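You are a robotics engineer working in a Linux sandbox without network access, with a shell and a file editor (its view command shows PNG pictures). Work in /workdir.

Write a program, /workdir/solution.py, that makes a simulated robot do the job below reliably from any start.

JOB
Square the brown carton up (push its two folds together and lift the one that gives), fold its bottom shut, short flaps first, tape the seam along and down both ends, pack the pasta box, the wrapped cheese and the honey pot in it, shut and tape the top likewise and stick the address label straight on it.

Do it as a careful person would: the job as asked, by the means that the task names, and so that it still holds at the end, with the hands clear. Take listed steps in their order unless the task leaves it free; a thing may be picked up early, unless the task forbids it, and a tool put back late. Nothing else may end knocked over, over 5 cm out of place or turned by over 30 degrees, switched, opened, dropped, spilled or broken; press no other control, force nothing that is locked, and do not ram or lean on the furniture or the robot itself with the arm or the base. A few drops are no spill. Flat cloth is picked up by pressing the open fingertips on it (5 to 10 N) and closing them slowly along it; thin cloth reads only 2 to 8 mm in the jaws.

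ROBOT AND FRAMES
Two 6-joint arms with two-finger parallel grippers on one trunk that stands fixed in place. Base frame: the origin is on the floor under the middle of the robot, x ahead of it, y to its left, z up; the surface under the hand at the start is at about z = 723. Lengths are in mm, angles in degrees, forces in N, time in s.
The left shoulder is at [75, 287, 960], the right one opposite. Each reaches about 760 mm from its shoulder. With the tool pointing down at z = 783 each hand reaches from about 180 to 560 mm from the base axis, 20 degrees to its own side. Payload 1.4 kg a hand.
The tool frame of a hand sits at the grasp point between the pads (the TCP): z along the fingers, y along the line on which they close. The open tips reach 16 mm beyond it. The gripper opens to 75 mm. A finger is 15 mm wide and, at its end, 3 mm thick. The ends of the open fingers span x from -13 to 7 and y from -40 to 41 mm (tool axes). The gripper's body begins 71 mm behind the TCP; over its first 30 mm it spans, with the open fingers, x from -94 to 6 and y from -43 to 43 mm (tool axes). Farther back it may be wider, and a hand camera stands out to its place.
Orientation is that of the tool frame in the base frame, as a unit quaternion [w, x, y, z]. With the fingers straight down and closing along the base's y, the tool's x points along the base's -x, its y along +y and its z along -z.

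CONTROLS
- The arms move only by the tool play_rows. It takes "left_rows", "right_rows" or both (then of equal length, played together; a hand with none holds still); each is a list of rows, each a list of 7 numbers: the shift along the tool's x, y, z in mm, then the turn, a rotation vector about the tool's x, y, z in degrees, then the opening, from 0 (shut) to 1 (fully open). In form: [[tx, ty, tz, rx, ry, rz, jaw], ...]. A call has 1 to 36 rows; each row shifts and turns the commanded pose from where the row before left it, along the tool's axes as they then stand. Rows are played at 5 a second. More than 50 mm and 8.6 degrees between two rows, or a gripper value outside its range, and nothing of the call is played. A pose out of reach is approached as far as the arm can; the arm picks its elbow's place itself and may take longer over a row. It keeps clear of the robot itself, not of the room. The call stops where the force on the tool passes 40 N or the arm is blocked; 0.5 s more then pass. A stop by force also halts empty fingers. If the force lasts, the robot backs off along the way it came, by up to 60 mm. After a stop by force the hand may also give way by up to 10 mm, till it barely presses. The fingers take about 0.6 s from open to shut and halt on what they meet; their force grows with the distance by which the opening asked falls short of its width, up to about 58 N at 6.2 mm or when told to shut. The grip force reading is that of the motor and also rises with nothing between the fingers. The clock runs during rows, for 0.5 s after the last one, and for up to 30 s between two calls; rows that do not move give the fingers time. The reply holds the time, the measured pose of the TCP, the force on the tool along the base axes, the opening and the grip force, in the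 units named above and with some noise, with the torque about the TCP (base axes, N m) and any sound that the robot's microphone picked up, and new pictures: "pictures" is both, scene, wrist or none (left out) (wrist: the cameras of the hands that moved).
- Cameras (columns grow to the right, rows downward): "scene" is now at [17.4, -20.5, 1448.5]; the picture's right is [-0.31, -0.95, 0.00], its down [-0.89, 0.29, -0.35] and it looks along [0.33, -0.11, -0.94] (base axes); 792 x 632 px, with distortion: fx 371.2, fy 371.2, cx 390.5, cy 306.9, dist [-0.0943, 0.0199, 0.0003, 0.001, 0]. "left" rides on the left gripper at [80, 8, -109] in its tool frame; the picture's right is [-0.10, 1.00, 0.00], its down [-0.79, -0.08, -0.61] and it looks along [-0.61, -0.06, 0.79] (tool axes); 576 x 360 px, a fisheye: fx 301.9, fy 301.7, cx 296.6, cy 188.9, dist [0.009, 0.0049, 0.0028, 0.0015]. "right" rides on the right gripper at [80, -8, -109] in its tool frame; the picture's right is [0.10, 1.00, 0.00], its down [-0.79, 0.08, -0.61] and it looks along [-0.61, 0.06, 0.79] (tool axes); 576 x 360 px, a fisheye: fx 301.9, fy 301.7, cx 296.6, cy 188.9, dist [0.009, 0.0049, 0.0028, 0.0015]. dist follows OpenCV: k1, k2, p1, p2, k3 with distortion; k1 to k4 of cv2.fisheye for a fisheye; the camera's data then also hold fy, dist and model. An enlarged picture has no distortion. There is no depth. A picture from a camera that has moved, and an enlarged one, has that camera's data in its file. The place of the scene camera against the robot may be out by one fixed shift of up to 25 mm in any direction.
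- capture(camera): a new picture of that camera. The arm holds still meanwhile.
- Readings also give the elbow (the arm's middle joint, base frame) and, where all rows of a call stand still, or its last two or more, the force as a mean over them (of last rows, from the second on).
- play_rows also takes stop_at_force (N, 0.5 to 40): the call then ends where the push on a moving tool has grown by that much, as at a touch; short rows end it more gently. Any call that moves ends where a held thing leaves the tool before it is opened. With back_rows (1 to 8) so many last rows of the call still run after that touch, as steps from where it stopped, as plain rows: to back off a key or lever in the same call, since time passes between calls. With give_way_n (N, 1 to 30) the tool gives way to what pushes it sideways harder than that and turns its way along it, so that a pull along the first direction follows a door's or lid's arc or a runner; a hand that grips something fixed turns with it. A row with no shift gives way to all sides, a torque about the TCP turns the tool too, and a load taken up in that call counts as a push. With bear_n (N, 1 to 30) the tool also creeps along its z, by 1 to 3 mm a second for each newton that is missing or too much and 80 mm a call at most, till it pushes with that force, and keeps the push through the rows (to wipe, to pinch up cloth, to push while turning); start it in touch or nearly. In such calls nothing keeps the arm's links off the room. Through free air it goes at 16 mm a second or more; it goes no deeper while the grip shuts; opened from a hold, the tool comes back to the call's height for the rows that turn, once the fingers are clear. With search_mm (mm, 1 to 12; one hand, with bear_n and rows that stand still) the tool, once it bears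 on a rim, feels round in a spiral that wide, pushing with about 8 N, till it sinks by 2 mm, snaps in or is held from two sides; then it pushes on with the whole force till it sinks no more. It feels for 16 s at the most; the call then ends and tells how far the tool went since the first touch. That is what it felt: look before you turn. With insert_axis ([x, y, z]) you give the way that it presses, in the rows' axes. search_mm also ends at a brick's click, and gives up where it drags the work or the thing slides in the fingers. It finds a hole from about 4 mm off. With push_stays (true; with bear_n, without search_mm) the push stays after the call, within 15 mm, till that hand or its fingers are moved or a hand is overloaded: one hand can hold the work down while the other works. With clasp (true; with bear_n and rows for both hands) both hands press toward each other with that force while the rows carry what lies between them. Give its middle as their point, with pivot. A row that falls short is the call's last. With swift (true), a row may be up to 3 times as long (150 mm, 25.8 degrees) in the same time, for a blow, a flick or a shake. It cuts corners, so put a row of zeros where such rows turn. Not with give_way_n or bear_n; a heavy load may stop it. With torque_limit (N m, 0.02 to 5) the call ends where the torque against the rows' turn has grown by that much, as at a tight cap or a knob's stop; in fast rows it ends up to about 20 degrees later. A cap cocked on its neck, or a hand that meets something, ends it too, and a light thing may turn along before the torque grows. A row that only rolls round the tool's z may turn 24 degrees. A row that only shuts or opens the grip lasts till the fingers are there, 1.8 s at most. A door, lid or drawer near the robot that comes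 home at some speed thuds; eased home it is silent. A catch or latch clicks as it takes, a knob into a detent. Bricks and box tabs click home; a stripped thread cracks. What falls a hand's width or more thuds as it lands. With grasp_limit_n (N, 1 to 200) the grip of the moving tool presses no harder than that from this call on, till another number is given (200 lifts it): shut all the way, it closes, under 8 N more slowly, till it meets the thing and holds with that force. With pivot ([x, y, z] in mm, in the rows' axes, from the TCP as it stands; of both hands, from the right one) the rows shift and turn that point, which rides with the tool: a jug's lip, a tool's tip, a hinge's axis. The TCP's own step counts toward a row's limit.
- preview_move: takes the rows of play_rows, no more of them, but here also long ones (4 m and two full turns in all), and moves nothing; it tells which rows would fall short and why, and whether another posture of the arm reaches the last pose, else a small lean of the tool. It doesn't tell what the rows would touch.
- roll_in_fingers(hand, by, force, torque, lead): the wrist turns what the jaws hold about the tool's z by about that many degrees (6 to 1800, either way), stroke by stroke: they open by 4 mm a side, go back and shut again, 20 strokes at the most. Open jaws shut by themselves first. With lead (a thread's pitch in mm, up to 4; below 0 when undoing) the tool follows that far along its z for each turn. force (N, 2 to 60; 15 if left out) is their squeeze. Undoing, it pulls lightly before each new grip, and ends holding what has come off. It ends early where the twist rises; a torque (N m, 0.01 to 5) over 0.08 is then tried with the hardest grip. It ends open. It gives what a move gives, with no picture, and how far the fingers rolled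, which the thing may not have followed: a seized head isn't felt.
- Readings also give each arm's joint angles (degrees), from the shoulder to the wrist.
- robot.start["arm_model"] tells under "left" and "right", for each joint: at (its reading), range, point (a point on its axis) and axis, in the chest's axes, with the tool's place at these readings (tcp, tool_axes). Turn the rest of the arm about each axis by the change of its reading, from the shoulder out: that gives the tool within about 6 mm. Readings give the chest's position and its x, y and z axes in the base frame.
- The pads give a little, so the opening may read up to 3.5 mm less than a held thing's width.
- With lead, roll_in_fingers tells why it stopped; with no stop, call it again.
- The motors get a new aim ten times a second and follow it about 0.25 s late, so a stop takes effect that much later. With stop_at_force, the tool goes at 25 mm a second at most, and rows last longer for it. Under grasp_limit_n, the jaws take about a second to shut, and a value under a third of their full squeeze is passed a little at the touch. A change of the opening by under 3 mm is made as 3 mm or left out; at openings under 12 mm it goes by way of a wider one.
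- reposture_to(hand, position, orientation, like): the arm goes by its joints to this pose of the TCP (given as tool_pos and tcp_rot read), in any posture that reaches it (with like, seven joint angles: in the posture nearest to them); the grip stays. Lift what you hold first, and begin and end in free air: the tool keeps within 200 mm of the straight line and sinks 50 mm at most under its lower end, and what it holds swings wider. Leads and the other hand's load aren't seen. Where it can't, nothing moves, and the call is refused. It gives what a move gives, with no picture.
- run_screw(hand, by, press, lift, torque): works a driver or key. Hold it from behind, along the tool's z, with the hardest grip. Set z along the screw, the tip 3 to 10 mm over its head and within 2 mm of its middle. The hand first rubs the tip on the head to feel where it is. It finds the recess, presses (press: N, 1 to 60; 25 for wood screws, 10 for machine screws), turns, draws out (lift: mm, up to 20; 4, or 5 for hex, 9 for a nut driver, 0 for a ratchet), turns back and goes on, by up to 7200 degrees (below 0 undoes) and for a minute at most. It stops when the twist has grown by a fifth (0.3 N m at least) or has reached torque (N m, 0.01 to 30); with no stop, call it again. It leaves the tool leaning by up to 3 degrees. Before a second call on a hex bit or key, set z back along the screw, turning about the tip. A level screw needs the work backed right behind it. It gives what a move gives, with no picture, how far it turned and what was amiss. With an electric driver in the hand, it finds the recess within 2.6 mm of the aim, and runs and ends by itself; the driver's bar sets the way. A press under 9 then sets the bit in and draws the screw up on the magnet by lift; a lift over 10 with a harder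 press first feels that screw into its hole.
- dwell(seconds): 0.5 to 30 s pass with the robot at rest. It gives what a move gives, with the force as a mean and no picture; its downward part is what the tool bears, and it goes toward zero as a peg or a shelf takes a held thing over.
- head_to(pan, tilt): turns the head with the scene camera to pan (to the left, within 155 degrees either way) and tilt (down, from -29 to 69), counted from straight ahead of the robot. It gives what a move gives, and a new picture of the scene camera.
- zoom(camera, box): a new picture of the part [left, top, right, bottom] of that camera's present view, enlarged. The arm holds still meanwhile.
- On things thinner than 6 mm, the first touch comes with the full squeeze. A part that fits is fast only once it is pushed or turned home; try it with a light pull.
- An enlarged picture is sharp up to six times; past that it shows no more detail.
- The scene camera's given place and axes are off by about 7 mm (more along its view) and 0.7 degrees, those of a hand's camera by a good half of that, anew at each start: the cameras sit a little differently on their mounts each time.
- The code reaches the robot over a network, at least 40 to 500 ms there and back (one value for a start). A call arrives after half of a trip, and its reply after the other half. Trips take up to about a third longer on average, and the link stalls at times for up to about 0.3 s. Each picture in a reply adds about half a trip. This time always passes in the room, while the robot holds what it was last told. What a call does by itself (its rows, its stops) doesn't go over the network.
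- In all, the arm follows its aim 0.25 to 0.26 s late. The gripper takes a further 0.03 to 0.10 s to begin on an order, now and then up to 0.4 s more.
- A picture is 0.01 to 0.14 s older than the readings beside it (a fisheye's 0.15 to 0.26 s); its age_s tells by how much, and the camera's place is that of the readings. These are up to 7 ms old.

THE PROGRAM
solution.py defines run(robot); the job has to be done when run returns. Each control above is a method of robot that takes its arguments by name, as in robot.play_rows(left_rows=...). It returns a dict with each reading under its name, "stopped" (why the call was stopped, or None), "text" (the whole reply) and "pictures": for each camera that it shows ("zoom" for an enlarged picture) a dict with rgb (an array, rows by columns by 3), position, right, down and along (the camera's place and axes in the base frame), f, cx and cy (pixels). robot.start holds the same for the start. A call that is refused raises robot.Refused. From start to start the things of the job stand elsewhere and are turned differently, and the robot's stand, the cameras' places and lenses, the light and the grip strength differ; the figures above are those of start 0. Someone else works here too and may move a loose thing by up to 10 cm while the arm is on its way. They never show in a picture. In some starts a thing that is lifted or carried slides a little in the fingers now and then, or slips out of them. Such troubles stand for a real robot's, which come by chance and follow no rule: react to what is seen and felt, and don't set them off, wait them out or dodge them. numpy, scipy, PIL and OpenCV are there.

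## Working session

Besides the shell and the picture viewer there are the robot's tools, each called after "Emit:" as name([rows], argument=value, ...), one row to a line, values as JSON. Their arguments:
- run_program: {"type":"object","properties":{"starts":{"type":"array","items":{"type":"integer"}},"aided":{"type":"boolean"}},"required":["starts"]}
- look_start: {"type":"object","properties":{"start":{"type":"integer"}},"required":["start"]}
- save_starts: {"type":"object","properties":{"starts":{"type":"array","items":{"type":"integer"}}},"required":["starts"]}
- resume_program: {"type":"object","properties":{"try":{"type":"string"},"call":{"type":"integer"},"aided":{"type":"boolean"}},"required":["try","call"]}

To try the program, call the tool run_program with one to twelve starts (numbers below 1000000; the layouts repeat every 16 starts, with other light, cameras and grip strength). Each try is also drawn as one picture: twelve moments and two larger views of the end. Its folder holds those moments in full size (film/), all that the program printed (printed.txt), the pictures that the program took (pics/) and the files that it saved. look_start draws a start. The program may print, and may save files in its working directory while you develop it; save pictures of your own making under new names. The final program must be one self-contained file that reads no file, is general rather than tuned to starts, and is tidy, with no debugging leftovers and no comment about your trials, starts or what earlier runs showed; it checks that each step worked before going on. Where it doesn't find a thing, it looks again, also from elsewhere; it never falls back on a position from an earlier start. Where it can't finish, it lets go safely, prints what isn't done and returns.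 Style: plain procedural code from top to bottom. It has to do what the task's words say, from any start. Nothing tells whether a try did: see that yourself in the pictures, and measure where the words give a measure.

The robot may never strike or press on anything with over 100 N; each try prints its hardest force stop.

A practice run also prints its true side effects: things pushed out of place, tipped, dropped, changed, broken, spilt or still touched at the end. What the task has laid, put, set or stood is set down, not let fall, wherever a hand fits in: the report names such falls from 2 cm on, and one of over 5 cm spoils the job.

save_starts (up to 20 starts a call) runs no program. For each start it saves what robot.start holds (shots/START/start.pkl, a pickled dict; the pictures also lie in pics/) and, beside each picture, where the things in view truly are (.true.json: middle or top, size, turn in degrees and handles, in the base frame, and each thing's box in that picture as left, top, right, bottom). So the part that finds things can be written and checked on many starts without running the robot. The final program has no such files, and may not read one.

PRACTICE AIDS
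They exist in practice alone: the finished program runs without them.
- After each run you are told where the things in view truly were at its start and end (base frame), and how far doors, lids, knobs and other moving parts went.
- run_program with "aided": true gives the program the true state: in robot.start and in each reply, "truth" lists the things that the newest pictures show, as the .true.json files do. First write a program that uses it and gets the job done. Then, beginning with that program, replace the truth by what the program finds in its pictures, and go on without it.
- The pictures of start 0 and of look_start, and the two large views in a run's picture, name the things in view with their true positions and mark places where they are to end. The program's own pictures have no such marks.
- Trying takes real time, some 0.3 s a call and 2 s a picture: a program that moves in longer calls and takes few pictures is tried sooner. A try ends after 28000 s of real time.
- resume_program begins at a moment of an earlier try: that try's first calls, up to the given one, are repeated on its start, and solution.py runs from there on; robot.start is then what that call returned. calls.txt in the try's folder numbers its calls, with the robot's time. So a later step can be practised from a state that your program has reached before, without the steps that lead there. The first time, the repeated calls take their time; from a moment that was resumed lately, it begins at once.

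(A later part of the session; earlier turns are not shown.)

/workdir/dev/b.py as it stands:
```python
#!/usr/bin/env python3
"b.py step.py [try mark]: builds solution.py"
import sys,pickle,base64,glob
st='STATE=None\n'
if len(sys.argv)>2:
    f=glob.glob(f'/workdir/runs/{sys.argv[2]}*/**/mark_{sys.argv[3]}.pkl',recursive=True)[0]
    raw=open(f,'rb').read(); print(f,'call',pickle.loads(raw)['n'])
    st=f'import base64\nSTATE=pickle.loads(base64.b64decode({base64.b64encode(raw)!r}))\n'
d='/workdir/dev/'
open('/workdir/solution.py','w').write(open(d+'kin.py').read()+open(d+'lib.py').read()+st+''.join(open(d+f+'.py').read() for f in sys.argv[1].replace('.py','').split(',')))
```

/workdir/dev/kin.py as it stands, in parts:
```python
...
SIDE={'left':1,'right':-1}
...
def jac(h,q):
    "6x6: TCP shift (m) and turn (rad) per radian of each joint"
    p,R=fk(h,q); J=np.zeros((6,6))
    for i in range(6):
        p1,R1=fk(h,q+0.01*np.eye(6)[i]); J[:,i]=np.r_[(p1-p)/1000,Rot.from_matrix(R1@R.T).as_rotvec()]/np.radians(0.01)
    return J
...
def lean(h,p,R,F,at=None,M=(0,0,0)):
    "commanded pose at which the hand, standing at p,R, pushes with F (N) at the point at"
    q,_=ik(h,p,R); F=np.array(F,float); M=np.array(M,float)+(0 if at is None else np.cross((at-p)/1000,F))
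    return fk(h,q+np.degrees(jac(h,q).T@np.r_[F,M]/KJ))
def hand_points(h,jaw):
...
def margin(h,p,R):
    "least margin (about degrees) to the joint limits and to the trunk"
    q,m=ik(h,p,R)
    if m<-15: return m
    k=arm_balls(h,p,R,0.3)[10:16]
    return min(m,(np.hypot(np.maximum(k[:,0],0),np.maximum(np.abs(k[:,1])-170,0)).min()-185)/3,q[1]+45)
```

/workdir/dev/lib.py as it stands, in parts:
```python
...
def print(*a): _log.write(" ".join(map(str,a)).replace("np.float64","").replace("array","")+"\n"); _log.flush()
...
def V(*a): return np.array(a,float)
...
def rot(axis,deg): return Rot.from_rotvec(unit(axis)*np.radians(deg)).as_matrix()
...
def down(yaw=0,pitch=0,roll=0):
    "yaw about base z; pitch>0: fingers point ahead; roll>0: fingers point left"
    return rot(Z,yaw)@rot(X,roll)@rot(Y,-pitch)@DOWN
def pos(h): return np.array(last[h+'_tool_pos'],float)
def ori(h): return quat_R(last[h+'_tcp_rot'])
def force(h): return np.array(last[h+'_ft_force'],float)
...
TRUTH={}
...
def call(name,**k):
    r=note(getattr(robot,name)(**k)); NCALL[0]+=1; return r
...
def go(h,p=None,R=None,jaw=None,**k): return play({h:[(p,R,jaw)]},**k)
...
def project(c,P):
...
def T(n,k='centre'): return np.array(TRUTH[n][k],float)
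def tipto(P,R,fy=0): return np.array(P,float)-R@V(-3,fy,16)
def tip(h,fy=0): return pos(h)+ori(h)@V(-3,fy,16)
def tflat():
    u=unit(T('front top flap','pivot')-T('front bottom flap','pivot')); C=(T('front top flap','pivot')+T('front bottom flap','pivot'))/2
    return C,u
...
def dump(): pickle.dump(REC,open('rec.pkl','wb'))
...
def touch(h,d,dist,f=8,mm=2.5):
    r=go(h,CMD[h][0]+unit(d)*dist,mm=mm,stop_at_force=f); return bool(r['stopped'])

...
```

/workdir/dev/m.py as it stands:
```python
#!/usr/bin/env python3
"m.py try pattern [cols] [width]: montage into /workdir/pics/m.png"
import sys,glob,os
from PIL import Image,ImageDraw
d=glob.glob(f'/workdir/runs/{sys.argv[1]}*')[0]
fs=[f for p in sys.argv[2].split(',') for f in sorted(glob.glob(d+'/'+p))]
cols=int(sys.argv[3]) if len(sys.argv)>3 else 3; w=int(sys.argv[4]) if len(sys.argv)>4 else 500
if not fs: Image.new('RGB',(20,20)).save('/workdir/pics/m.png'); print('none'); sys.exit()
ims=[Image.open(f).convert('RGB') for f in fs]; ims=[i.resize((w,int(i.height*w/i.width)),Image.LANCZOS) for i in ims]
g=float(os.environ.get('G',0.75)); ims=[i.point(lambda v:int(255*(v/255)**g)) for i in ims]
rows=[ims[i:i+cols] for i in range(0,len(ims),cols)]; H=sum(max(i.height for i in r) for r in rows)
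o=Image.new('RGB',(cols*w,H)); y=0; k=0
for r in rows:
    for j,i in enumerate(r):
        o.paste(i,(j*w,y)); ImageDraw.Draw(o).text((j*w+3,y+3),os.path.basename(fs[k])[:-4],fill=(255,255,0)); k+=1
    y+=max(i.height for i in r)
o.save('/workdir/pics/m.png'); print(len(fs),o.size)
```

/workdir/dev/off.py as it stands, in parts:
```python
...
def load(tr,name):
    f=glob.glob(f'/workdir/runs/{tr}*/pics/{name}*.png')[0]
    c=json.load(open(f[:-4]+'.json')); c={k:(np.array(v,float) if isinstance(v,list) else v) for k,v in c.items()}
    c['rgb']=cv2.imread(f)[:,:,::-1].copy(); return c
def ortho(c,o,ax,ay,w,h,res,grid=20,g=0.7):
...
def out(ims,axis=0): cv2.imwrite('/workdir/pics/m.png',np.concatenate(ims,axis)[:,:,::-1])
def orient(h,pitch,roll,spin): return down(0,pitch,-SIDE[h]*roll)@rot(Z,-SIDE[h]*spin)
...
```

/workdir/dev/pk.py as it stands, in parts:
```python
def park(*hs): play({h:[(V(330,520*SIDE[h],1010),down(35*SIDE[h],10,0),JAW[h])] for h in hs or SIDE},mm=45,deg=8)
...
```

```bash
cd /workdir/dev; cat > t45.py <<'E'
def main():
    S['lax']=1; D=[]; rng=np.random.default_rng(1)
    park(); call('head_to',pan=0,tilt=58)
    def okay(h,p,R):
        P=p+hand_points(h,1)@R.T
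        return margin(h,p,R)>6 and P[:,2].min()>806 and P[:,0].max()<610
    def shot(h,tag):
        r=call('capture',camera=h); c={k:v for k,v in r['pictures'][h].items() if k!='rgb'}
        D.append(dict(h=h,tag=tag,cam=c,truth=r['truth'],p=pos(h),R=ori(h),cmd=CMD[h],q=last[h+'_joint angles'],F=force(h),M=last[h+'_wrist_torque']))
    for h in SIDE:
        s=SIDE[h]; go(h,V(380,250*s,950),down(0,15),mm=45,deg=8); n=0
        while n<26:
            p=V(rng.uniform(260,540),s*rng.uniform(-40,330),rng.uniform(830,990)); R=orient(h,rng.uniform(-10,45),rng.uniform(-10,50),rng.uniform(-90,30))
            p0,R0=CMD[h]; rv=Rot.from_matrix(R0.T@R).as_rotvec()
            if not all(okay(h,p0+(p-p0)*t,R0@Rot.from_rotvec(rv*t).as_matrix()) for t in (1,.8,.6,.4,.2)): continue
            a=R@V(-.61,0,.79); c=p+R@V(80,0,-109)
            if a[2]>-0.4 or np.linalg.norm((c+a*(723-c[2])/a[2])[:2]-V(480,0))>300: continue
            go(h,p,R,mm=45,deg=8); shot(h,'free'); n+=1
        go(h,V(400,200*s,930),down(0,15),0,mm=45,deg=8)
        C,u=tflat()
        for R in (down(0,10),orient(h,10,35,-20)):
            go(h,tipto(V(C[0]-30,C[1]+40*s,790),R),R,mm=45,deg=8); shot(h,'free'); touch(h,-Z,70,6); shot(h,'touch')
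            p,R=CMD[h]; go(h,*lean(h,p,R,-Z*20,tip(h)),mm=6); shot(h,'press'); go(h,p+Z*60,R)
        go(h,CMD[h][0]+Z*150,mm=45); park(h)
    pickle.dump(D,open('D.pkl','wb'))
E
python3 b.py fold,cl,gunlib,pk,t45
```

```text
(no output)
```

Emit:
run_program(starts=[2,3,8,9,10,12], aided=true)

```text
start 2: the program ran to its end; ended at 189 s after 143 calls; force stops 0; side effects: none; picture: runs/071_start2/film.png
truly, at the start (base frame, mm): pasta box middle [483.0, 317.0, 750.0], turned 14.0 degrees; brown carton inside top [503.0, 112.0, 806.0], turned -116.0 degrees; wrapped cheese middle [380.0, 429.0, 740.0], turned -72.0 degrees; honey pot middle [539.0, -402.0, 751.0], turned 1.0 degrees; address label middle [729.0, 291.0, 795.0], turned -79.0 degrees; brown carton right bottom flap middle [378.0, -50.0, 728.0], turned to -0.0 degrees (shut 90.0, open 0.0); brown carton back bottom flap middle [392.0, -12.0, 734.0], turned to 0.0 degrees (shut 90.0, open 0.0); brown carton left bottom flap middle [482.0, 166.0, 731.0], turned to 0.0 degrees (shut 90.0, open 0.0); brown carton back wall middle [474.0, -52.0, 734.0], turned to 178.0 degrees (shut 90.0, open 0.0); brown carton front bottom flap middle [461.0, 132.0, 725.0], turned to 0.0 degrees (shut 90.0, open 0.0); brown carton left wall middle [561.0, 128.0, 731.0], turned to 2.0 degrees (shut 90.0, open 0.0); brown carton back top flap middle [556.0, -91.0, 734.0], turned to 0.0 degrees (shut 90.0, open 0.0); red tape gun middle [519.0, -293.0, 749.0], turned -1.0 degrees; brown carton left top flap middle [639.0, 90.0, 731.0], turned to 0.0 degrees (shut 90.0, open 0.0); brown carton front top flap middle [626.0, 53.0, 725.0], turned to 0.0 degrees (shut 90.0, open 0.0)
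truly, at the end (base frame, mm): brown carton middle [543.0, 93.0, 725.0], turned -116.0 degrees; brown carton inside top [503.0, 112.0, 806.0], turned -116.0 degrees; honey pot middle [539.0, -402.0, 751.0], turned 1.0 degrees; address label middle [729.0, 291.0, 795.0], turned -79.0 degrees; red tape gun middle [519.0, -293.0, 749.0], turned -1.0 degrees
truly, parts that move: brown carton right bottom flap turns from 90 (shut) to 0 (open) degrees: -0 at the start, -0 to -0 on the way, -0 at the end; brown carton back bottom flap turns from 90 (shut) to 0 (open) degrees: 0 at the start, 0 to 0 on the way, 0 at the end; brown carton left bottom flap turns from 90 (shut) to 0 (open) degrees: 0 at the start, 0 to 0.4 on the way, 0.4 at the end; brown carton back wall turns from 90 (shut) to 0 (open) degrees: 178 at the start, 178 to 178 on the way, 178 at the end; brown carton front bottom flap turns from 90 (shut) to 0 (open) degrees: 0 at the start, 0 to 0 on the way, 0 at the end; brown carton left wall turns from 90 (shut) to 0 (open) degrees: 2 at the start, 2 to 2 on the way, 2 at the end; brown carton back top flap turns from 90 (shut) to 0 (open) degrees: 0 at the start, 0 to 0 on the way, 0 at the end; brown carton left top flap turns from 90 (shut) to 0 (open) degrees: 0 at the start, 0 to 0 on the way, 0 at the end

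start 3: the program ran to its end; ended at 171 s after 132 calls; force stops 1, the hardest at 40 N; side effects: none; picture: runs/071_start3/film.png
truly, at the start (base frame, mm): pasta box middle [571.0, 416.0, 750.0], turned 106.0 degrees; brown carton inside top [462.0, 145.0, 806.0], turned -100.0 degrees; wrapped cheese middle [368.0, 443.0, 740.0], turned 52.0 degrees; honey pot middle [415.0, -389.0, 751.0], turned -172.0 degrees; address label middle [760.0, 306.0, 795.0], turned -84.0 degrees; brown carton back bottom flap middle [388.0, -4.0, 734.0], turned to 0.0 degrees (shut 90.0, open 0.0); brown carton left bottom flap middle [428.0, 192.0, 731.0], turned to 0.0 degrees (shut 90.0, open 0.0); brown carton back wall middle [478.0, -20.0, 734.0], turned to 178.0 degrees (shut 90.0, open 0.0); brown carton front bottom flap middle [417.0, 153.0, 725.0], turned to 0.0 degrees (shut 90.0, open 0.0); brown carton left wall middle [514.0, 176.0, 731.0], turned to 2.0 degrees (shut 90.0, open 0.0); brown carton back top flap middle [568.0, -37.0, 734.0], turned to 0.0 degrees (shut 90.0, open 0.0); red tape gun middle [524.0, -251.0, 749.0], turned -4.0 degrees; brown carton front top flap middle [596.0, 121.0, 725.0], turned to 0.0 degrees (shut 90.0, open 0.0); brown carton left top flap middle [600.0, 161.0, 731.0], turned to 0.0 degrees (shut 90.0, open 0.0)
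truly, at the end (base frame, mm): brown carton middle [506.0, 137.0, 725.0], turned -100.0 degrees; pasta box middle [571.0, 416.0, 750.0], turned 106.0 degrees; brown carton inside top [462.0, 145.0, 806.0], turned -100.0 degrees; honey pot middle [415.0, -389.0, 751.0], turned -172.0 degrees; address label middle [760.0, 306.0, 795.0], turned -84.0 degrees; brown carton back wall middle [478.0, -20.0, 734.0], turned to 178.0 degrees (shut 90.0, open 0.0); brown carton back bottom flap middle [388.0, -4.0, 734.0], turned to 0.0 degrees (shut 90.0, open 0.0); brown carton back top flap middle [568.0, -37.0, 734.0], turned to 0.0 degrees (shut 90.0, open 0.0); brown carton front bottom flap middle [416.0, 153.0, 725.0], turned to 0.0 degrees (shut 90.0, open 0.0); brown carton left wall middle [513.0, 176.0, 731.0], turned to 2.0 degrees (shut 90.0, open 0.0); brown carton left bottom flap middle [427.0, 192.0, 731.0], turned to 0.0 degrees (shut 90.0, open 0.0); brown carton front top flap middle [596.0, 121.0, 725.0], turned to 0.0 degrees (shut 90.0, open 0.0); brown carton left top flap middle [600.0, 161.0, 731.0], turned to 0.0 degrees (shut 90.0, open 0.0); red tape gun middle [524.0, -251.0, 749.0], turned -4.0 degrees; carton leaflet middle [821.0, -186.0, 853.0], turned -93.0 degrees; label feeder middle [786.0, 308.0, 757.0], turned -84.0 degrees
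truly, parts that move: brown carton back bottom flap turns from 90 (shut) to 0 (open) degrees: 0 at the start, 0 to 0 on the way, 0 at the end; brown carton left bottom flap turns from 90 (shut) to 0 (open) degrees: 0 at the start, 0 to 0 on the way, 0 at the end; brown carton back wall turns from 90 (shut) to 0 (open) degrees: 178 at the start, 178 to 178 on the way, 178 at the end; brown carton front bottom flap turns from 90 (shut) to 0 (open) degrees: 0 at the start, 0 to 0 on the way, 0 at the end; brown carton left wall turns from 90 (shut) to 0 (open) degrees: 2 at the start, 2 to 2 on the way, 2 at the end; brown carton back top flap turns from 90 (shut) to 0 (open) degrees: 0 at the start, 0 to 0 on the way, 0 at the end; brown carton front top flap turns from 90 (shut) to 0 (open) degrees: 0 at the start, 0 to 0 on the way, 0 at the end; brown carton left top flap turns from 90 (shut) to 0 (open) degrees: 0 at the start, 0 to 0 on the way, 0 at the end

start 8: the program ran to its end; ended at 169 s after 143 calls; force stops 0; side effects: none; picture: runs/071_start8/film.png
truly, at the start (base frame, mm): pasta box middle [392.0, 477.0, 750.0], turned -6.0 degrees; brown carton inside top [460.0, 115.0, 806.0], turned -90.0 degrees; wrapped cheese middle [414.0, 325.0, 740.0], turned -175.0 degrees; honey pot middle [376.0, -453.0, 751.0], turned 50.0 degrees; address label middle [630.0, 350.0, 795.0], turned -90.0 degrees; brown carton left bottom flap middle [418.0, 155.0, 731.0], turned to 0.0 degrees (shut 90.0, open 0.0); brown carton back bottom flap middle [414.0, -45.0, 734.0], turned to 0.0 degrees (shut 90.0, open 0.0); brown carton front bottom flap middle [414.0, 115.0, 725.0], turned to 0.0 degrees (shut 90.0, open 0.0); brown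 carton left wall middle [505.0, 155.0, 731.0], turned to 2.0 degrees (shut 90.0, open 0.0); brown carton back wall middle [505.0, -45.0, 734.0], turned to 178.0 degrees (shut 90.0, open 0.0); brown carton left top flap middle [592.0, 155.0, 731.0], turned to 0.0 degrees (shut 90.0, open 0.0); brown carton front top flap middle [596.0, 115.0, 725.0], turned to 0.0 degrees (shut 90.0, open 0.0); label feeder middle [656.0, 350.0, 757.0], turned -90.0 degrees; brown carton back top flap middle [596.0, -45.0, 734.0], turned to 0.0 degrees (shut 90.0, open 0.0); red tape gun middle [509.0, -270.0, 749.0], turned 0.0 degrees
truly, at the end (base frame, mm): brown carton middle [505.0, 115.0, 725.0], turned -90.0 degrees; brown carton inside top [460.0, 115.0, 806.0], turned -90.0 degrees; wrapped cheese middle [414.0, 325.0, 740.0], turned -175.0 degrees; honey pot middle [376.0, -453.0, 751.0], turned 50.0 degrees; address label middle [630.0, 350.0, 795.0], turned -90.0 degrees; red tape gun middle [509.0, -270.0, 749.0], turned 0.0 degrees; label feeder middle [656.0, 350.0, 757.0], turned -90.0 degrees
truly, parts that move: brown carton left bottom flap turns from 90 (shut) to 0 (open) degrees: 0 at the start, 0 to 0 on the way, 0 at the end; brown carton back bottom flap turns from 90 (shut) to 0 (open) degrees: 0 at the start, 0 to 0.5 on the way, 0.5 at the end; brown carton front bottom flap turns from 90 (shut) to 0 (open) degrees: 0 at the start, 0 to 0 on the way, 0 at the end; brown carton left wall turns from 90 (shut) to 0 (open) degrees: 2 at the start, 2 to 2 on the way, 2 at the end; brown carton back wall turns from 90 (shut) to 0 (open) degrees: 178 at the start, 178 to 178 on the way, 178 at the end; brown carton left top flap turns from 90 (shut) to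 0 (open) degrees: 0 at the start, 0 to 0 on the way, 0 at the end; brown carton front top flap turns from 90 (shut) to 0 (open) degrees: 0 at the start, 0 to 0 on the way, 0 at the end; brown carton back top flap turns from 90 (shut) to 0 (open) degrees: 0 at the start, 0 to 0 on the way, 0 at the end

start 9: the program ran to its end; ended at 200 s after 143 calls; force stops 0; side effects: none; picture: runs/071_start9/film.png
truly, at the start (base frame, mm): brown carton middle [466.0, 163.0, 725.0], turned -81.0 degrees; pasta box middle [534.0, 461.0, 750.0], turned 21.0 degrees; brown carton inside top [422.0, 156.0, 806.0], turned -81.0 degrees; wrapped cheese middle [392.0, 469.0, 740.0], turned 20.0 degrees; honey pot middle [387.0, -392.0, 751.0], turned -165.0 degrees; address label middle [647.0, 389.0, 795.0], turned -94.0 degrees; brown carton back bottom flap middle [401.0, -10.0, 734.0], turned to 0.0 degrees (shut 90.0, open 0.0); brown carton front bottom flap middle [376.0, 148.0, 725.0], turned to 0.0 degrees (shut 90.0, open 0.0); brown carton left bottom flap middle [373.0, 188.0, 731.0], turned to 0.0 degrees (shut 90.0, open 0.0); brown carton back wall middle [492.0, 5.0, 734.0], turned to 178.0 degrees (shut 90.0, open 0.0); brown carton left wall middle [459.0, 202.0, 731.0], turned to 2.0 degrees (shut 90.0, open 0.0); brown carton left top flap middle [546.0, 217.0, 731.0], turned to 0.0 degrees (shut 90.0, open 0.0); brown carton back top flap middle [582.0, 20.0, 734.0], turned to 0.0 degrees (shut 90.0, open 0.0); brown carton front top flap middle [556.0, 178.0, 725.0], turned to 0.0 degrees (shut 90.0, open 0.0); red tape gun middle [528.0, -228.0, 749.0], turned 1.0 degrees; label feeder middle [673.0, 388.0, 757.0], turned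 -94.0 degrees
truly, at the end (base frame, mm): brown carton middle [466.0, 163.0, 725.0], turned -81.0 degrees; brown carton inside top [422.0, 156.0, 806.0], turned -81.0 degrees; honey pot middle [387.0, -392.0, 751.0], turned -165.0 degrees; address label middle [647.0, 389.0, 795.0], turned -94.0 degrees; brown carton left bottom flap middle [373.0, 188.0, 731.0], turned to 0.0 degrees (shut 90.0, open 0.0); brown carton left wall middle [459.0, 202.0, 731.0], turned to 2.0 degrees (shut 90.0, open 0.0); label feeder middle [673.0, 388.0, 757.0], turned -94.0 degrees; red tape gun middle [528.0, -228.0, 749.0], turned 1.0 degrees
truly, parts that move: brown carton back bottom flap turns from 90 (shut) to 0 (open) degrees: 0 at the start, 0 to 0.5 on the way, 0.5 at the end; brown carton front bottom flap turns from 90 (shut) to 0 (open) degrees: 0 at the start, 0 to 0 on the way, 0 at the end; brown carton left bottom flap turns from 90 (shut) to 0 (open) degrees: 0 at the start, 0 to 0 on the way, 0 at the end; brown carton back wall turns from 90 (shut) to 0 (open) degrees: 178 at the start, 178 to 178 on the way, 178 at the end; brown carton left wall turns from 90 (shut) to 0 (open) degrees: 2 at the start, 2 to 2 on the way, 2 at the end; brown carton left top flap turns from 90 (shut) to 0 (open) degrees: 0 at the start, 0 to 0 on the way, 0 at the end; brown carton back top flap turns from 90 (shut) to 0 (open) degrees: 0 at the start, 0 to 0 on the way, 0 at the end; brown carton front top flap turns from 90 (shut) to 0 (open) degrees: 0 at the start, 0 to 0 on the way, 0 at the end

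start 10: the program ran to its end; ended at 169 s after 143 calls; force stops 0; side effects: none; picture: runs/071_start10/film.png
truly, at the start (base frame, mm): pasta box middle [517.0, 396.0, 750.0], turned 133.0 degrees; brown carton inside top [407.0, 114.0, 806.0], turned -91.0 degrees; wrapped cheese middle [321.0, 364.0, 740.0], turned 144.0 degrees; honey pot middle [398.0, -456.0, 751.0], turned 46.0 degrees; address label middle [665.0, 279.0, 795.0], turned -112.0 degrees; brown carton back bottom flap middle [356.0, -45.0, 734.0], turned to 0.0 degrees (shut 90.0, open 0.0); brown carton front bottom flap middle [360.0, 115.0, 725.0], turned to 0.0 degrees (shut 90.0, open 0.0); brown carton back wall middle [448.0, -47.0, 734.0], turned to 178.0 degrees (shut 90.0, open 0.0); brown carton left bottom flap middle [365.0, 155.0, 731.0], turned to 0.0 degrees (shut 90.0, open 0.0); brown carton left wall middle [452.0, 153.0, 731.0], turned to 2.0 degrees (shut 90.0, open 0.0); brown carton back top flap middle [539.0, -50.0, 734.0], turned to 0.0 degrees (shut 90.0, open 0.0); brown carton front top flap middle [543.0, 110.0, 725.0], turned to 0.0 degrees (shut 90.0, open 0.0); brown carton left top flap middle [540.0, 150.0, 731.0], turned to 0.0 degrees (shut 90.0, open 0.0); red tape gun middle [443.0, -330.0, 749.0], turned 4.0 degrees
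truly, at the end (base frame, mm): brown carton middle [451.0, 112.0, 725.0], turned -91.0 degrees; pasta box middle [517.0, 396.0, 750.0], turned 133.0 degrees; brown carton inside top [407.0, 113.0, 806.0], turned -91.0 degrees; honey pot middle [398.0, -456.0, 751.0], turned 46.0 degrees; address label middle [665.0, 279.0, 795.0], turned -112.0 degrees; red tape gun middle [443.0, -330.0, 749.0], turned 4.0 degrees
truly, parts that move: brown carton back bottom flap turns from 90 (shut) to 0 (open) degrees: 0 at the start, 0 to 0.4 on the way, 0.4 at the end; brown carton front bottom flap turns from 90 (shut) to 0 (open) degrees: 0 at the start, 0 to 0 on the way, 0 at the end; brown carton back wall turns from 90 (shut) to 0 (open) degrees: 178 at the start, 178 to 178 on the way, 178 at the end; brown carton left bottom flap turns from 90 (shut) to 0 (open) degrees: 0 at the start, 0 to 0 on the way, 0 at the end; brown carton left wall turns from 90 (shut) to 0 (open) degrees: 2 at the start, 2 to 2 on the way, 2 at the end; brown carton back top flap turns from 90 (shut) to 0 (open) degrees: 0 at the start, 0 to 0 on the way, 0 at the end; brown carton front top flap turns from 90 (shut) to 0 (open) degrees: 0 at the start, 0 to 0 on the way, 0 at the end; brown carton left top flap turns from 90 (shut) to 0 (open) degrees: 0 at the start, 0 to 0 on the way, 0 at the end

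start 12: the program ran to its end; ended at 175 s after 143 calls; force stops 0; side effects: none; picture: runs/071_start12/film.png
truly, at the start (base frame, mm): brown carton middle [450.0, 67.0, 725.0], turned -87.0 degrees; pasta box middle [507.0, 426.0, 750.0], turned 89.0 degrees; brown carton inside top [406.0, 65.0, 806.0], turned -87.0 degrees; wrapped cheese middle [390.0, 324.0, 740.0], turned -136.0 degrees; honey pot middle [480.0, -476.0, 751.0], turned -87.0 degrees; address label middle [664.0, 313.0, 795.0], turned -95.0 degrees; brown carton left bottom flap middle [361.0, 102.0, 731.0], turned to 0.0 degrees (shut 90.0, open 0.0); brown carton left wall middle [448.0, 107.0, 731.0], turned to 2.0 degrees (shut 90.0, open 0.0); brown carton front bottom flap middle [359.0, 62.0, 725.0], turned to 0.0 degrees (shut 90.0, open 0.0); brown carton back bottom flap middle [368.0, -97.0, 734.0], turned to 0.0 degrees (shut 90.0, open 0.0); brown carton left top flap middle [535.0, 112.0, 731.0], turned to 0.0 degrees (shut 90.0, open 0.0); brown carton back wall middle [459.0, -92.0, 734.0], turned to 178.0 degrees (shut 90.0, open 0.0); brown carton front top flap middle [541.0, 72.0, 725.0], turned to 0.0 degrees (shut 90.0, open 0.0); brown carton back top flap middle [550.0, -88.0, 734.0], turned to 0.0 degrees (shut 90.0, open 0.0); label feeder middle [689.0, 310.0, 757.0], turned -95.0 degrees; red tape gun middle [489.0, -322.0, 749.0], turned 0.0 degrees
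truly, at the end (base frame, mm): brown carton middle [450.0, 67.0, 725.0], turned -87.0 degrees; brown carton inside top [405.0, 65.0, 806.0], turned -87.0 degrees; honey pot middle [480.0, -476.0, 751.0], turned -87.0 degrees; address label middle [664.0, 313.0, 795.0], turned -95.0 degrees; red tape gun middle [489.0, -322.0, 749.0], turned 0.0 degrees
truly, parts that move: brown carton left bottom flap turns from 90 (shut) to 0 (open) degrees: 0 at the start, 0 to 0 on the way, 0 at the end; brown carton left wall turns from 90 (shut) to 0 (open) degrees: 2 at the start, 2 to 2 on the way, 2 at the end; brown carton front bottom flap turns from 90 (shut) to 0 (open) degrees: 0 at the start, 0 to 0 on the way, 0 at the end; brown carton back bottom flap turns from 90 (shut) to 0 (open) degrees: 0 at the start, 0 to 0.5 on the way, 0.5 at the end; brown carton left top flap turns from 90 (shut) to 0 (open) degrees: 0 at the start, 0 to 0 on the way, 0 at the end; brown carton back wall turns from 90 (shut) to 0 (open) degrees: 178 at the start, 178 to 178 on the way, 178 at the end; brown carton front top flap turns from 90 (shut) to 0 (open) degrees: 0 at the start, 0 to 0 on the way, -0 at the end; brown carton back top flap turns from 90 (shut) to 0 (open) degrees: 0 at the start, 0 to 0 on the way, 0 at the end
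```

```bash
cd /workdir/dev; cat > s18.py <<'E'
exec(open('/workdir/dev/off.py').read())
from scipy.optimize import least_squares
import itertools
SG=np.array(list(itertools.product((-1,1),repeat=3)),float)
def corners(e,fl):
    n=e['name']
    if 'size' in e and 'centre' in e and len(e['size'])==3 and n in('pasta box','wrapped cheese','address label','label feeder','red tape gun'): return V(*e['centre'])+(SG*V(*e['size'])/2)@rot(Z,e['yaw']).T
    if 'flap' in n or 'wall' in n:
        u=rot(Z,fl)@X; v=np.cross(Z,u); L=160 if ('left' in n or 'right' in n) else 240
        sz=V(102,L,3) if 'wall' in n else V(80,L-6,3)
        return V(*e['centre'])+(SG*sz/2)@np.array([u,v,Z])
OUT={}
for st in (2,3,8,9,10,12):
    f=glob.glob(f'/workdir/runs/071_start{st}/D.pkl')
    if not f: continue
    D=pickle.load(open(f[0],'rb'))
    for d in D:
        c={k:(np.array(v,float) if isinstance(v,(list,tuple,np.ndarray)) else v) for k,v in d['cam'].items()}
        ax=[e['axis'] for e in d['truth'] if e['name'].endswith('wall')]
        fl=[e['yaw']+90 for e in d['truth'] if e['name']=='brown carton inside']; fl=fl[0] if fl else np.degrees(np.arctan2(-ax[0][1],-ax[0][0])) if ax else 0
        obs=[(corners(e,fl),V(*e['box'])) for e in d['truth'] if e.get('box') and corners(e,fl) is not None]
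        C0=np.column_stack([c['right'],c['down'],c['along']])
        obs=[o for o in obs if (((o[0]-c['position'])@c['along'])/np.linalg.norm(o[0]-c['position'],axis=1)).min()>0.3]
        if len(obs)<4: continue
        def res(x):
            C=Rot.from_rotvec(np.radians(x[3:])).as_matrix()@C0; k=dict(c,position=c['position']+x[:3],right=C[:,0],down=C[:,1],along=C[:,2])
            return np.concatenate([np.r_[(m:=project(k,P)).min(0),m.max(0)]-b for P,b in obs])
        r=least_squares(res,np.zeros(6),loss='soft_l1',f_scale=1.5); x=r.x; dR=Rot.from_rotvec(np.radians(x[3:])).as_matrix()
        cov=np.sqrt(np.diag(np.linalg.inv(r.jac.T@r.jac)))
        tp=d['p']+d['R']@V(0,0,16); d['dtip']=c['position']+x[:3]+dR@(tp-c['position'])-tp; d['dR']=x[3:]; d['dcam']=x[:3]; d['n']=len(obs); d['rms']=np.sqrt(np.mean(r.fun**2)); d['sd']=cov
        OUT.setdefault((st,d['h']),[]).append(d)
pickle.dump(OUT,open('cal.pkl','wb'))
for k,L in OUT.items():
    G=[d for d in L if d['tag']=='free' and d['rms']<3]
    print(k,len(G),'rms',np.median([d['rms'] for d in G]).round(1),'sd',np.median([d['sd'] for d in G],0),'tip mean',np.mean([d['dtip'] for d in G],0),'sd',np.std([d['dtip'] for d in G],0),'rot mean',np.mean([d['dR'] for d in G],0),'sd',np.std([d['dR'] for d in G],0))
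E
python3 s18.py
```

```text
(no output)
```

```bash
cd /workdir/dev; ls ../runs/071_start2 | head; python3 - <<'E'
import pickle
D=pickle.load(open('/workdir/runs/071_start2/D.pkl','rb')); print(len(D)); d=D[3]; print(d['cam']); print([(e['name'],e.get('box')) for e in d['truth']])
E
ls ../runs/071_start2/pics | head -12
```

```text
D.pkl
calls.txt
film
film.png
log.txt
pics
printed.txt
rec.pkl
solution.py
64
{'position': array([ 460.8,  302.2, 1027.5]), 'right': array([0.9355, 0.3527, 0.0199]), 'down': array([ 0.1473, -0.4406,  0.8855]), 'along': array([ 0.321 , -0.8255, -0.4641]), 'f': 301.9, 'cx': 296.6, 'cy': 188.9, 'fy': 301.7, 'dist': array([0.009 , 0.0049, 0.0028, 0.0015]), 'model': 'fisheye', 'age_s': 0.219}
[('brown carton', None), ('pasta box', None), ('brown carton inside', None), ('wrapped cheese', None), ('honey pot', None), ('address label', None), ('brown carton left bottom flap', None), ('brown carton left wall', None), ('brown carton front bottom flap', None), ('brown carton left top flap', None), ('brown carton front top flap', None), ('brown carton back bottom flap', None), ('brown carton back wall', None), ('label feeder', None), ('brown carton back top flap', None), ('red tape gun', None)]
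000_left.json
000_left.png
000_right.json
000_right.png
000_scene.json
000_scene.png
002_scene.json
002_scene.png
005_left.json
005_left.png
008_left.json
008_left.png
```

```bash
cd /workdir/dev; python3 -c "import cv2,scipy,numpy;print(cv2.__version__,hasattr(cv2,'SIFT_create'),scipy.__version__,numpy.__version__)"; nproc; free -g | head -2; G=0.8 python3 m.py 071_start2 '002_scene.png,005_left.png,008_left.png,01[0-6]_left.png' 3 480
```

```text
4.12.0 True 1.16.1 2.3.5
2
               total        used        free      shared  buff/cache   available
Mem:               3           0           3           0           0           3
none
```

View /workdir/pics/m.png

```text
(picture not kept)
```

```bash
cd /workdir/dev; sed -i "s|d=glob.glob(f'/workdir/runs/{sys.argv\[1\]}\*')\[0\]|d=sorted(glob.glob(f'/workdir/runs/{sys.argv[1]}'))+sorted(glob.glob(f'/workdir/runs/{sys.argv[1]}*')); d=d[0]|" m.py; G=0.8 python3 m.py 071_start2 'pics/002_scene.png,pics/00[5-9]_left.png,pics/01[0-4]_left.png' 3 480
```

```text
5 (1440, 683)
```

View /workdir/pics/m.png

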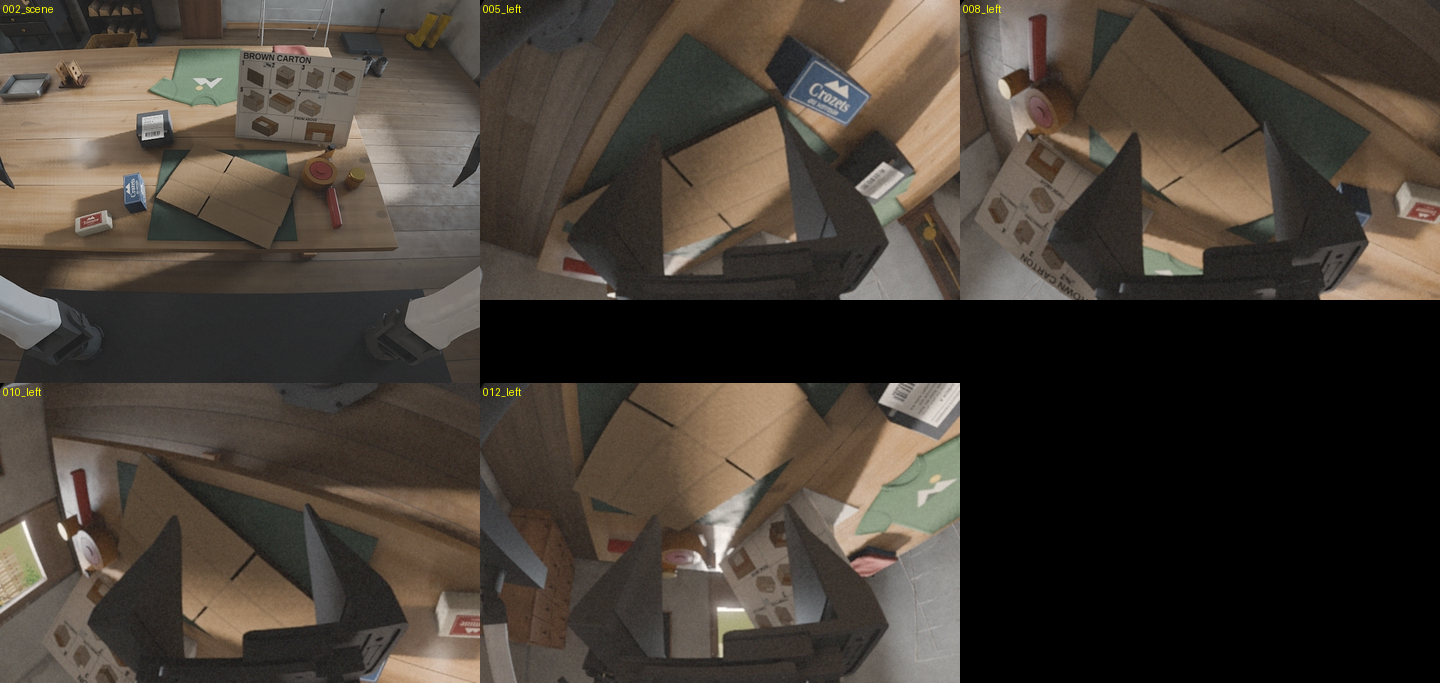

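```bash
cd /workdir/dev; cat > s19.py <<'E'
exec(open('/workdir/dev/off.py').read())
ims=[]
for tr in ('065_start10','064_start2'):
    TRUTH.clear(); TRUTH.update(pickle.load(open(f'/workdir/runs/{tr}/D.pkl','rb'))['truth']); c=load(tr,'004_zoom'); print(c['rgb'].shape,c['f'],c['position'])
    C,u=tflat() if 'front top flap' in TRUTH else (None,None); v=np.cross(Z,u); print(C,u)
    o=C-v*80; o[2]=733
    ims.append(ortho(c,o,-v,-u,560,420,0.8,grid=20))
out(ims,1)
E
python3 s19.py
```

```text
(632, 792, 3) 975.1 [  40.6   -0.1 1463.9]
[451.5 112.5 725. ] [ 1. -0.  0.]
(632, 792, 3) 976.0 [  40.4   -0.  1463.8]
[543.5  92.  725. ] [ 0.9 -0.4  0. ]
```

View /workdir/pics/m.png

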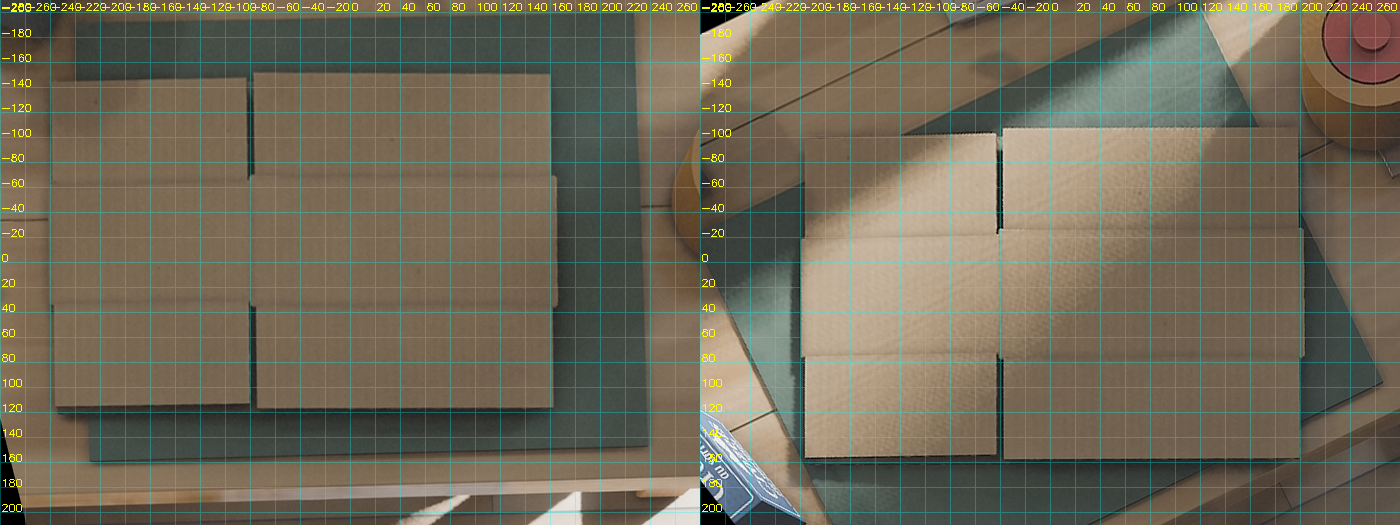

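```bash
cd /workdir/dev; cat > vis.py <<'E'
def moved(c,shift,turn,about=None):
    "the camera c shifted (mm) and turned (rotation vector, degrees)"
    Q=Rot.from_rotvec(np.radians(turn)).as_matrix(); o=c['position'] if about is None else about
    return dict(c,position=o+Q@(c['position']-o)+shift,right=Q@c['right'],down=Q@c['down'],along=Q@c['along'])
def slopes(c):
    "slopes of brightness and of two hues, across and down the picture"
    if 'slopes' not in c:
        L=np.log(cv2.GaussianBlur(c['rgb'].astype(np.float32),(0,0),1.1)+12)
        F=np.dstack([L.mean(2),2.5*(L[...,0]-L[...,1]),2.0*(L[...,1]-L[...,2])])
        c['slopes']=[cv2.Sobel(F,cv2.CV_32F,1-k,k,scale=1/8) for k in(0,1)]
    return c['slopes']
def edge_peaks(c,uv,n,K,keep=5,weak=0.02):
    "offsets (px) and weights of the clearest edges along the normals n through the pixels uv"
    k=np.arange(-K-1,K+2); t=n[:,::-1]*(-1,1); m=uv[:,None]+n[:,None]*k[:,None]
    gx,gy=[np.mean([cv2.remap(G,(m+s*t[:,None]).astype(np.float32),None,cv2.INTER_LINEAR) for s in(-3,0,3)],0) for G in slopes(c)]
    e=np.linalg.norm(gx*n[:,0,None,None]+gy*n[:,1,None,None],axis=2); cross=np.linalg.norm(gx*t[:,0,None,None]+gy*t[:,1,None,None],axis=2)
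    a,b,d=e[:,:-2],e[:,1:-1],e[:,2:]; s=np.where((b>a)&(b>=d),np.maximum(b-1.5*cross[:,1:-1],0),0)
    at=k[1:-1]+0.5*(a-d)/np.minimum(a-2*b+d,-1e-9); j=np.argsort(-s,1)[:,:keep]; s=np.take_along_axis(s,j,1)
    return np.clip(np.take_along_axis(at,j,1),-K,K),s*s/(s*s+weak*weak)
def fit(views,x0,sd,tries=150,rounds=3,reach=45):
    """views(x) -> list of (camera, points, tangents, seen); finds x, near x0 by sd, that lays the points on edges"""
    x0,sd=np.array(x0,float),np.array(sd,float); d=np.zeros(len(x0)); rng=np.random.default_rng(0); I=np.eye(len(d))
    for r in range(rounds):
        x=x0+d*sd; W=views(x,True); Ws=[views(x+0.02*sd*e,False) for e in I]; J,A,S=[],[],[]
        for i,(c,P,Tn,seen) in enumerate(W):
            uv=project(c,P); t=project(c,P+Tn)-uv; n=t[:,::-1]*(1,-1)/(np.linalg.norm(t,axis=1,keepdims=True)+1e-9); H,Wd=c['rgb'].shape[:2]
            ok=seen&(uv>3).all(1)&(uv<(Wd-4,H-4)).all(1)&((P-c['position'])@c['along']>10)
            if ok.sum()<3: continue
            j=np.stack([((project(w[i][0],w[i][1])-uv)*n).sum(1)/0.02 for w in Ws],1)[ok]
            K=int(np.clip(2.2*np.median(np.linalg.norm(j,axis=1)),6,reach)) if r==0 else 7 if r==1 else 4
            a,s=edge_peaks(c,uv[ok],n[ok],K,7 if r==0 else 3); J.append(j); A.append(a); S.append(s)
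        if not J: return x0,0.0,0
        J,A,S=np.vstack(J),np.vstack(A),np.vstack(S); JJ=(J[:,:,None]*J[:,None,:]).reshape(len(J),-1)
        D=rng.normal(size=(tries if r==0 else 12,len(d)))*(1 if r==0 else 0.08/r); D[0]=0
        for sig in ((7,7,5,5,3.5,3.5,2.5,2.5,1.8,1.8) if r==0 else (2.5,1.8,1.8,1.3,1.3,1.3,1.3)):
            w=S*np.exp(-0.5*((A-(D@J.T)[...,None])/sig)**2); j=w.argmax(2); w=w.max(2); to=A[np.arange(len(J)),j]
            score=w.sum(1)-((D+d)**2).sum(1); w=w/sig**2
            D=np.linalg.solve((w@JJ).reshape(-1,*I.shape)+2*I,((w*to)@J-2*d)[...,None])[...,0]
        d=d+D[score.argmax()]
    fit.cov=np.linalg.inv((w[score.argmax()]@JJ).reshape(I.shape)+2*I)*np.outer(sd,sd)
    return x0+d*sd,float(w[score.argmax()].mean()*sig**2),len(J)
def along_lines(lines,step):
    "points and tangents spread over lines (pairs of ends); step: spacing in mm"
    P,Tn=[],[]
    for a,b in np.array(lines,float):
        L=np.linalg.norm(b-a); n=max(1,round(L/step)); P+=[a+(b-a)*(k+0.5)/n for k in range(n)]; Tn+=[(b-a)/L]*n
    return np.array(P),np.array(Tn)
def hidden(eye,P,boxes,slack=0.6):
    "which points lie behind one of the boxes (middle, axes, half sizes) as seen from eye"
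    out=np.zeros(len(P),bool)
    for c,A,half in boxes:
        o,d=(eye-c)@A,(P-eye)@A+1e-9; half=np.maximum(half-slack,0.2); a,b=(-half-o)/d,(half-o)/d
        lo,hi=np.minimum(a,b).max(1),np.maximum(a,b).min(1); out|=(lo<hi)&(lo<1)&(hi>0)
    return out
def behind_balls(eye,P,B,grow=0):
    d=P-eye; L=np.linalg.norm(d,axis=1); d=d/L[:,None]; o=B[:,:3]-eye; t=np.clip(d@o.T,0,L[:,None])
    return ((o*o).sum(1)-2*t*(d@o.T)+t*t<(B[:,3]+grow)**2).any(1)
def finger_mask(c,h,p,R,jaw):
    H=hand_points(h,jaw); M=np.zeros(c['rgb'].shape[:2],np.uint8)
    for sel in ((H[:,2]>-72)&(H[:,1]>=0)&(abs(H[:,1])>=jaw*37.5),(H[:,2]>-72)&(H[:,1]<=0)&(abs(H[:,1])>=jaw*37.5),(H[:,2]<-60)&(H[:,2]>-102)&(H[:,0]<10)):
        cv2.fillConvexPoly(M,cv2.convexHull(project(c,p+H[sel]@R.T).astype(np.int32)),1)
    return cv2.dilate(M,np.ones((25,25),np.uint8))>0
def masked(c,P):
    uv=np.clip(project(c,P),0,np.array(c['mask'].shape[::-1])-1).astype(int); return c['mask'][uv[:,1],uv[:,0]]
def draw(c,P,seen,scale=1):
    im=cv2.resize((255*(c['rgb']/255.)**0.75).astype(np.uint8),None,fx=scale,fy=scale)
    for (u,v),s in zip((project(c,P)+0.5)*scale-0.5,seen):
        if s and abs(u)+abs(v)<5000: cv2.circle(im,(int(u*8),int(v*8)),8,(255,255,0),-1,cv2.LINE_AA,3)
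    return im
# flat carton, about the middle of its outline: x toward its top, y left, z up from the mat
def flat_lines():
    L=[]
    for y0,y1,e,z0,z1 in ((-197,37,131,13,13),(44,198,127,12,7.5)):
        for s in(-1,1): L+=[((s*e,y0,z0),(s*e,y1,z1))]
    for s in(-1,1): L+=[((s*53,-198,13),(s*130,-198,13)),((s*50,199,7),(s*126,199,7)),((s*55,37,13),(s*130,37,13)),((s*52,43,12),(s*126,43,12))]
    return L+[((-50,-202,10),(50,-202,10)),((-50,202,5),(50,202,5))]
FLAT=along_lines(flat_lines(),10)
def placed(M,x,y,z,yaw):
    A=rot(Z,yaw); return M[0]@A.T+V(x,y,z),M[1]@A.T
E
cat > s20.py <<'E'
exec(open('/workdir/dev/off.py').read()); exec(open('vis.py').read())
import time
ims=[]; MAT={}
for st in range(16):
    tr=f'06{4+st//8}_start{st}'; TR=pickle.load(open(f'/workdir/runs/{tr}/D.pkl','rb'))['truth']; c=load(tr,'004_zoom')
    g=lambda k:V(*TR[k]['pivot']); ax=V(*TR['back wall']['axis']); yaw=np.degrees(np.arctan2(*(g('back top flap')-g('left top flap'))[1::-1]))+90+np.degrees(np.arctan2(4,200)); yaw=np.degrees(np.arctan2(*(g('back top flap')+g('back bottom flap')-g('left top flap')-g('left bottom flap'))[1::-1]))+90
    C=V(*TR['back wall']['centre'])+rot(Z,yaw)@Y*80; t0=time.time()
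    def views(x,vis): return [(moved(c,x[:3],x[3:]),*placed(FLAT,C[0],C[1],723,yaw),np.ones(len(FLAT[0]),bool))]
    slopes(c); x,q,n=fit(views,np.zeros(6),[15,15,12,.7,.7,.7],tries=300,reach=70); k=moved(c,x[:3],x[3:])
    P=views(x,1)[0][1]; hit=lambda k,uv:k['position']+(d:=k['along']+k['right']*(uv[0]-k['cx'])/k['f']+k['down']*(uv[1]-k['cy'])/k['f'])*(733-k['position'][2])/d[2]
    print(st,C[:2],round(yaw,1),'x',x,'q %.2f'%q,n,'seen-true',hit(c,project(k,V(C[0],C[1],733)))[:2]-C[:2],'%.1fs'%(time.time()-t0))
    if st in(0,2,5,10): ims.append(draw(k,P,np.ones(len(P)))[80:560,50:750])
out([np.concatenate(ims[:2],1),np.concatenate(ims[2:],1)])
E
python3 s20.py
```

```text
0 [ 355. -115.] 0.0 x [29.4  3.   7.9  0.1  1.7  0.5] q 0.88 137 seen-true [-8.2 -7.6] 0.1s
1 [ 373.6 -108.5] 19.3 x [-4.3 13.8  4.3 -0.2  1.2 -0.4] q 0.81 146 seen-true [21.2 -9. ] 0.1s
2 [508.7  20.1] -25.7 x [ 28.9 -13.4  -2.5   0.3   0.2  -0.1] q 0.89 158 seen-true [-24.3  10.8] 0.1s
3 [492.4  58.7] -10.4 x [ 7.9 -2.5 -1.8  0.6  1.  -0.2] q 0.90 158 seen-true [10.1 -2.2] 0.1s
4 [ 369.  -114.9] -8.6 x [  3.6 -13.    6.5   0.1   1.6   0. ] q 0.88 158 seen-true [18.6 11.5] 0.0s
5 [376.6 -49.6] 21.6 x [ 7.6 27.4 12.6 -0.6  1.1  0.6] q 0.85 158 seen-true [  2. -23.] 0.1s
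6 [376.6 -46.6] 6.8 x [35.3 11.3 -4.9  0.8  0.8  0.5] q 0.88 158 seen-true [-21.4 -24.8] 0.1s
7 [325.2 -63.5] 6.3 x [ 13.7   3.8 -10.9  -0.3   1.3   0.4] q 0.79 158 seen-true [ 9.2 -3.1] 0.1s
8 [505.  35.] 0.0 x [24.6  2.1  7.7  0.6  1.2  0.1] q 0.92 158 seen-true [ -8.7 -10. ] 0.1s
9 [479.2  84. ] 9.2 x [ 15.  -12.5  11.4   0.1   0.1   0.2] q 0.91 158 seen-true [-19.7   7.7] 0.1s
10 [450.  33.] -1.4 x [  5.7 -26.4   3.8  -0.7   1.4  -0.1] q 0.88 158 seen-true [15.7 36.6] 0.1s
11 [443.2  78.3] 15.0 x [  3.5  -4.9 -11.7  -0.5   0.7   0.6] q 0.88 158 seen-true [15.6  9.7] 0.1s
12 [454.8 -12.1] 3.0 x [  4.8 -11.5   7.7   0.3   1.7  -0.1] q 0.91 158 seen-true [20.1  8.7] 0.1s
13 [455. -15.] 0.0 x [ 0.5 -2.1  7.9 -0.4  1.5  0.5] q 0.92 158 seen-true [19.7  4. ] 0.1s
14 [405. -15.] 0.0 x [10.3  9.8  4.6 -0.1  1.4 -0.2] q 0.91 158 seen-true [10.4 -7.1] 0.1s
15 [422.6  30.3] -7.6 x [ 6.4 14.  12.1  0.1  1.1  0.1] q 0.92 158 seen-true [  4.6 -16.3] 0.1s
```

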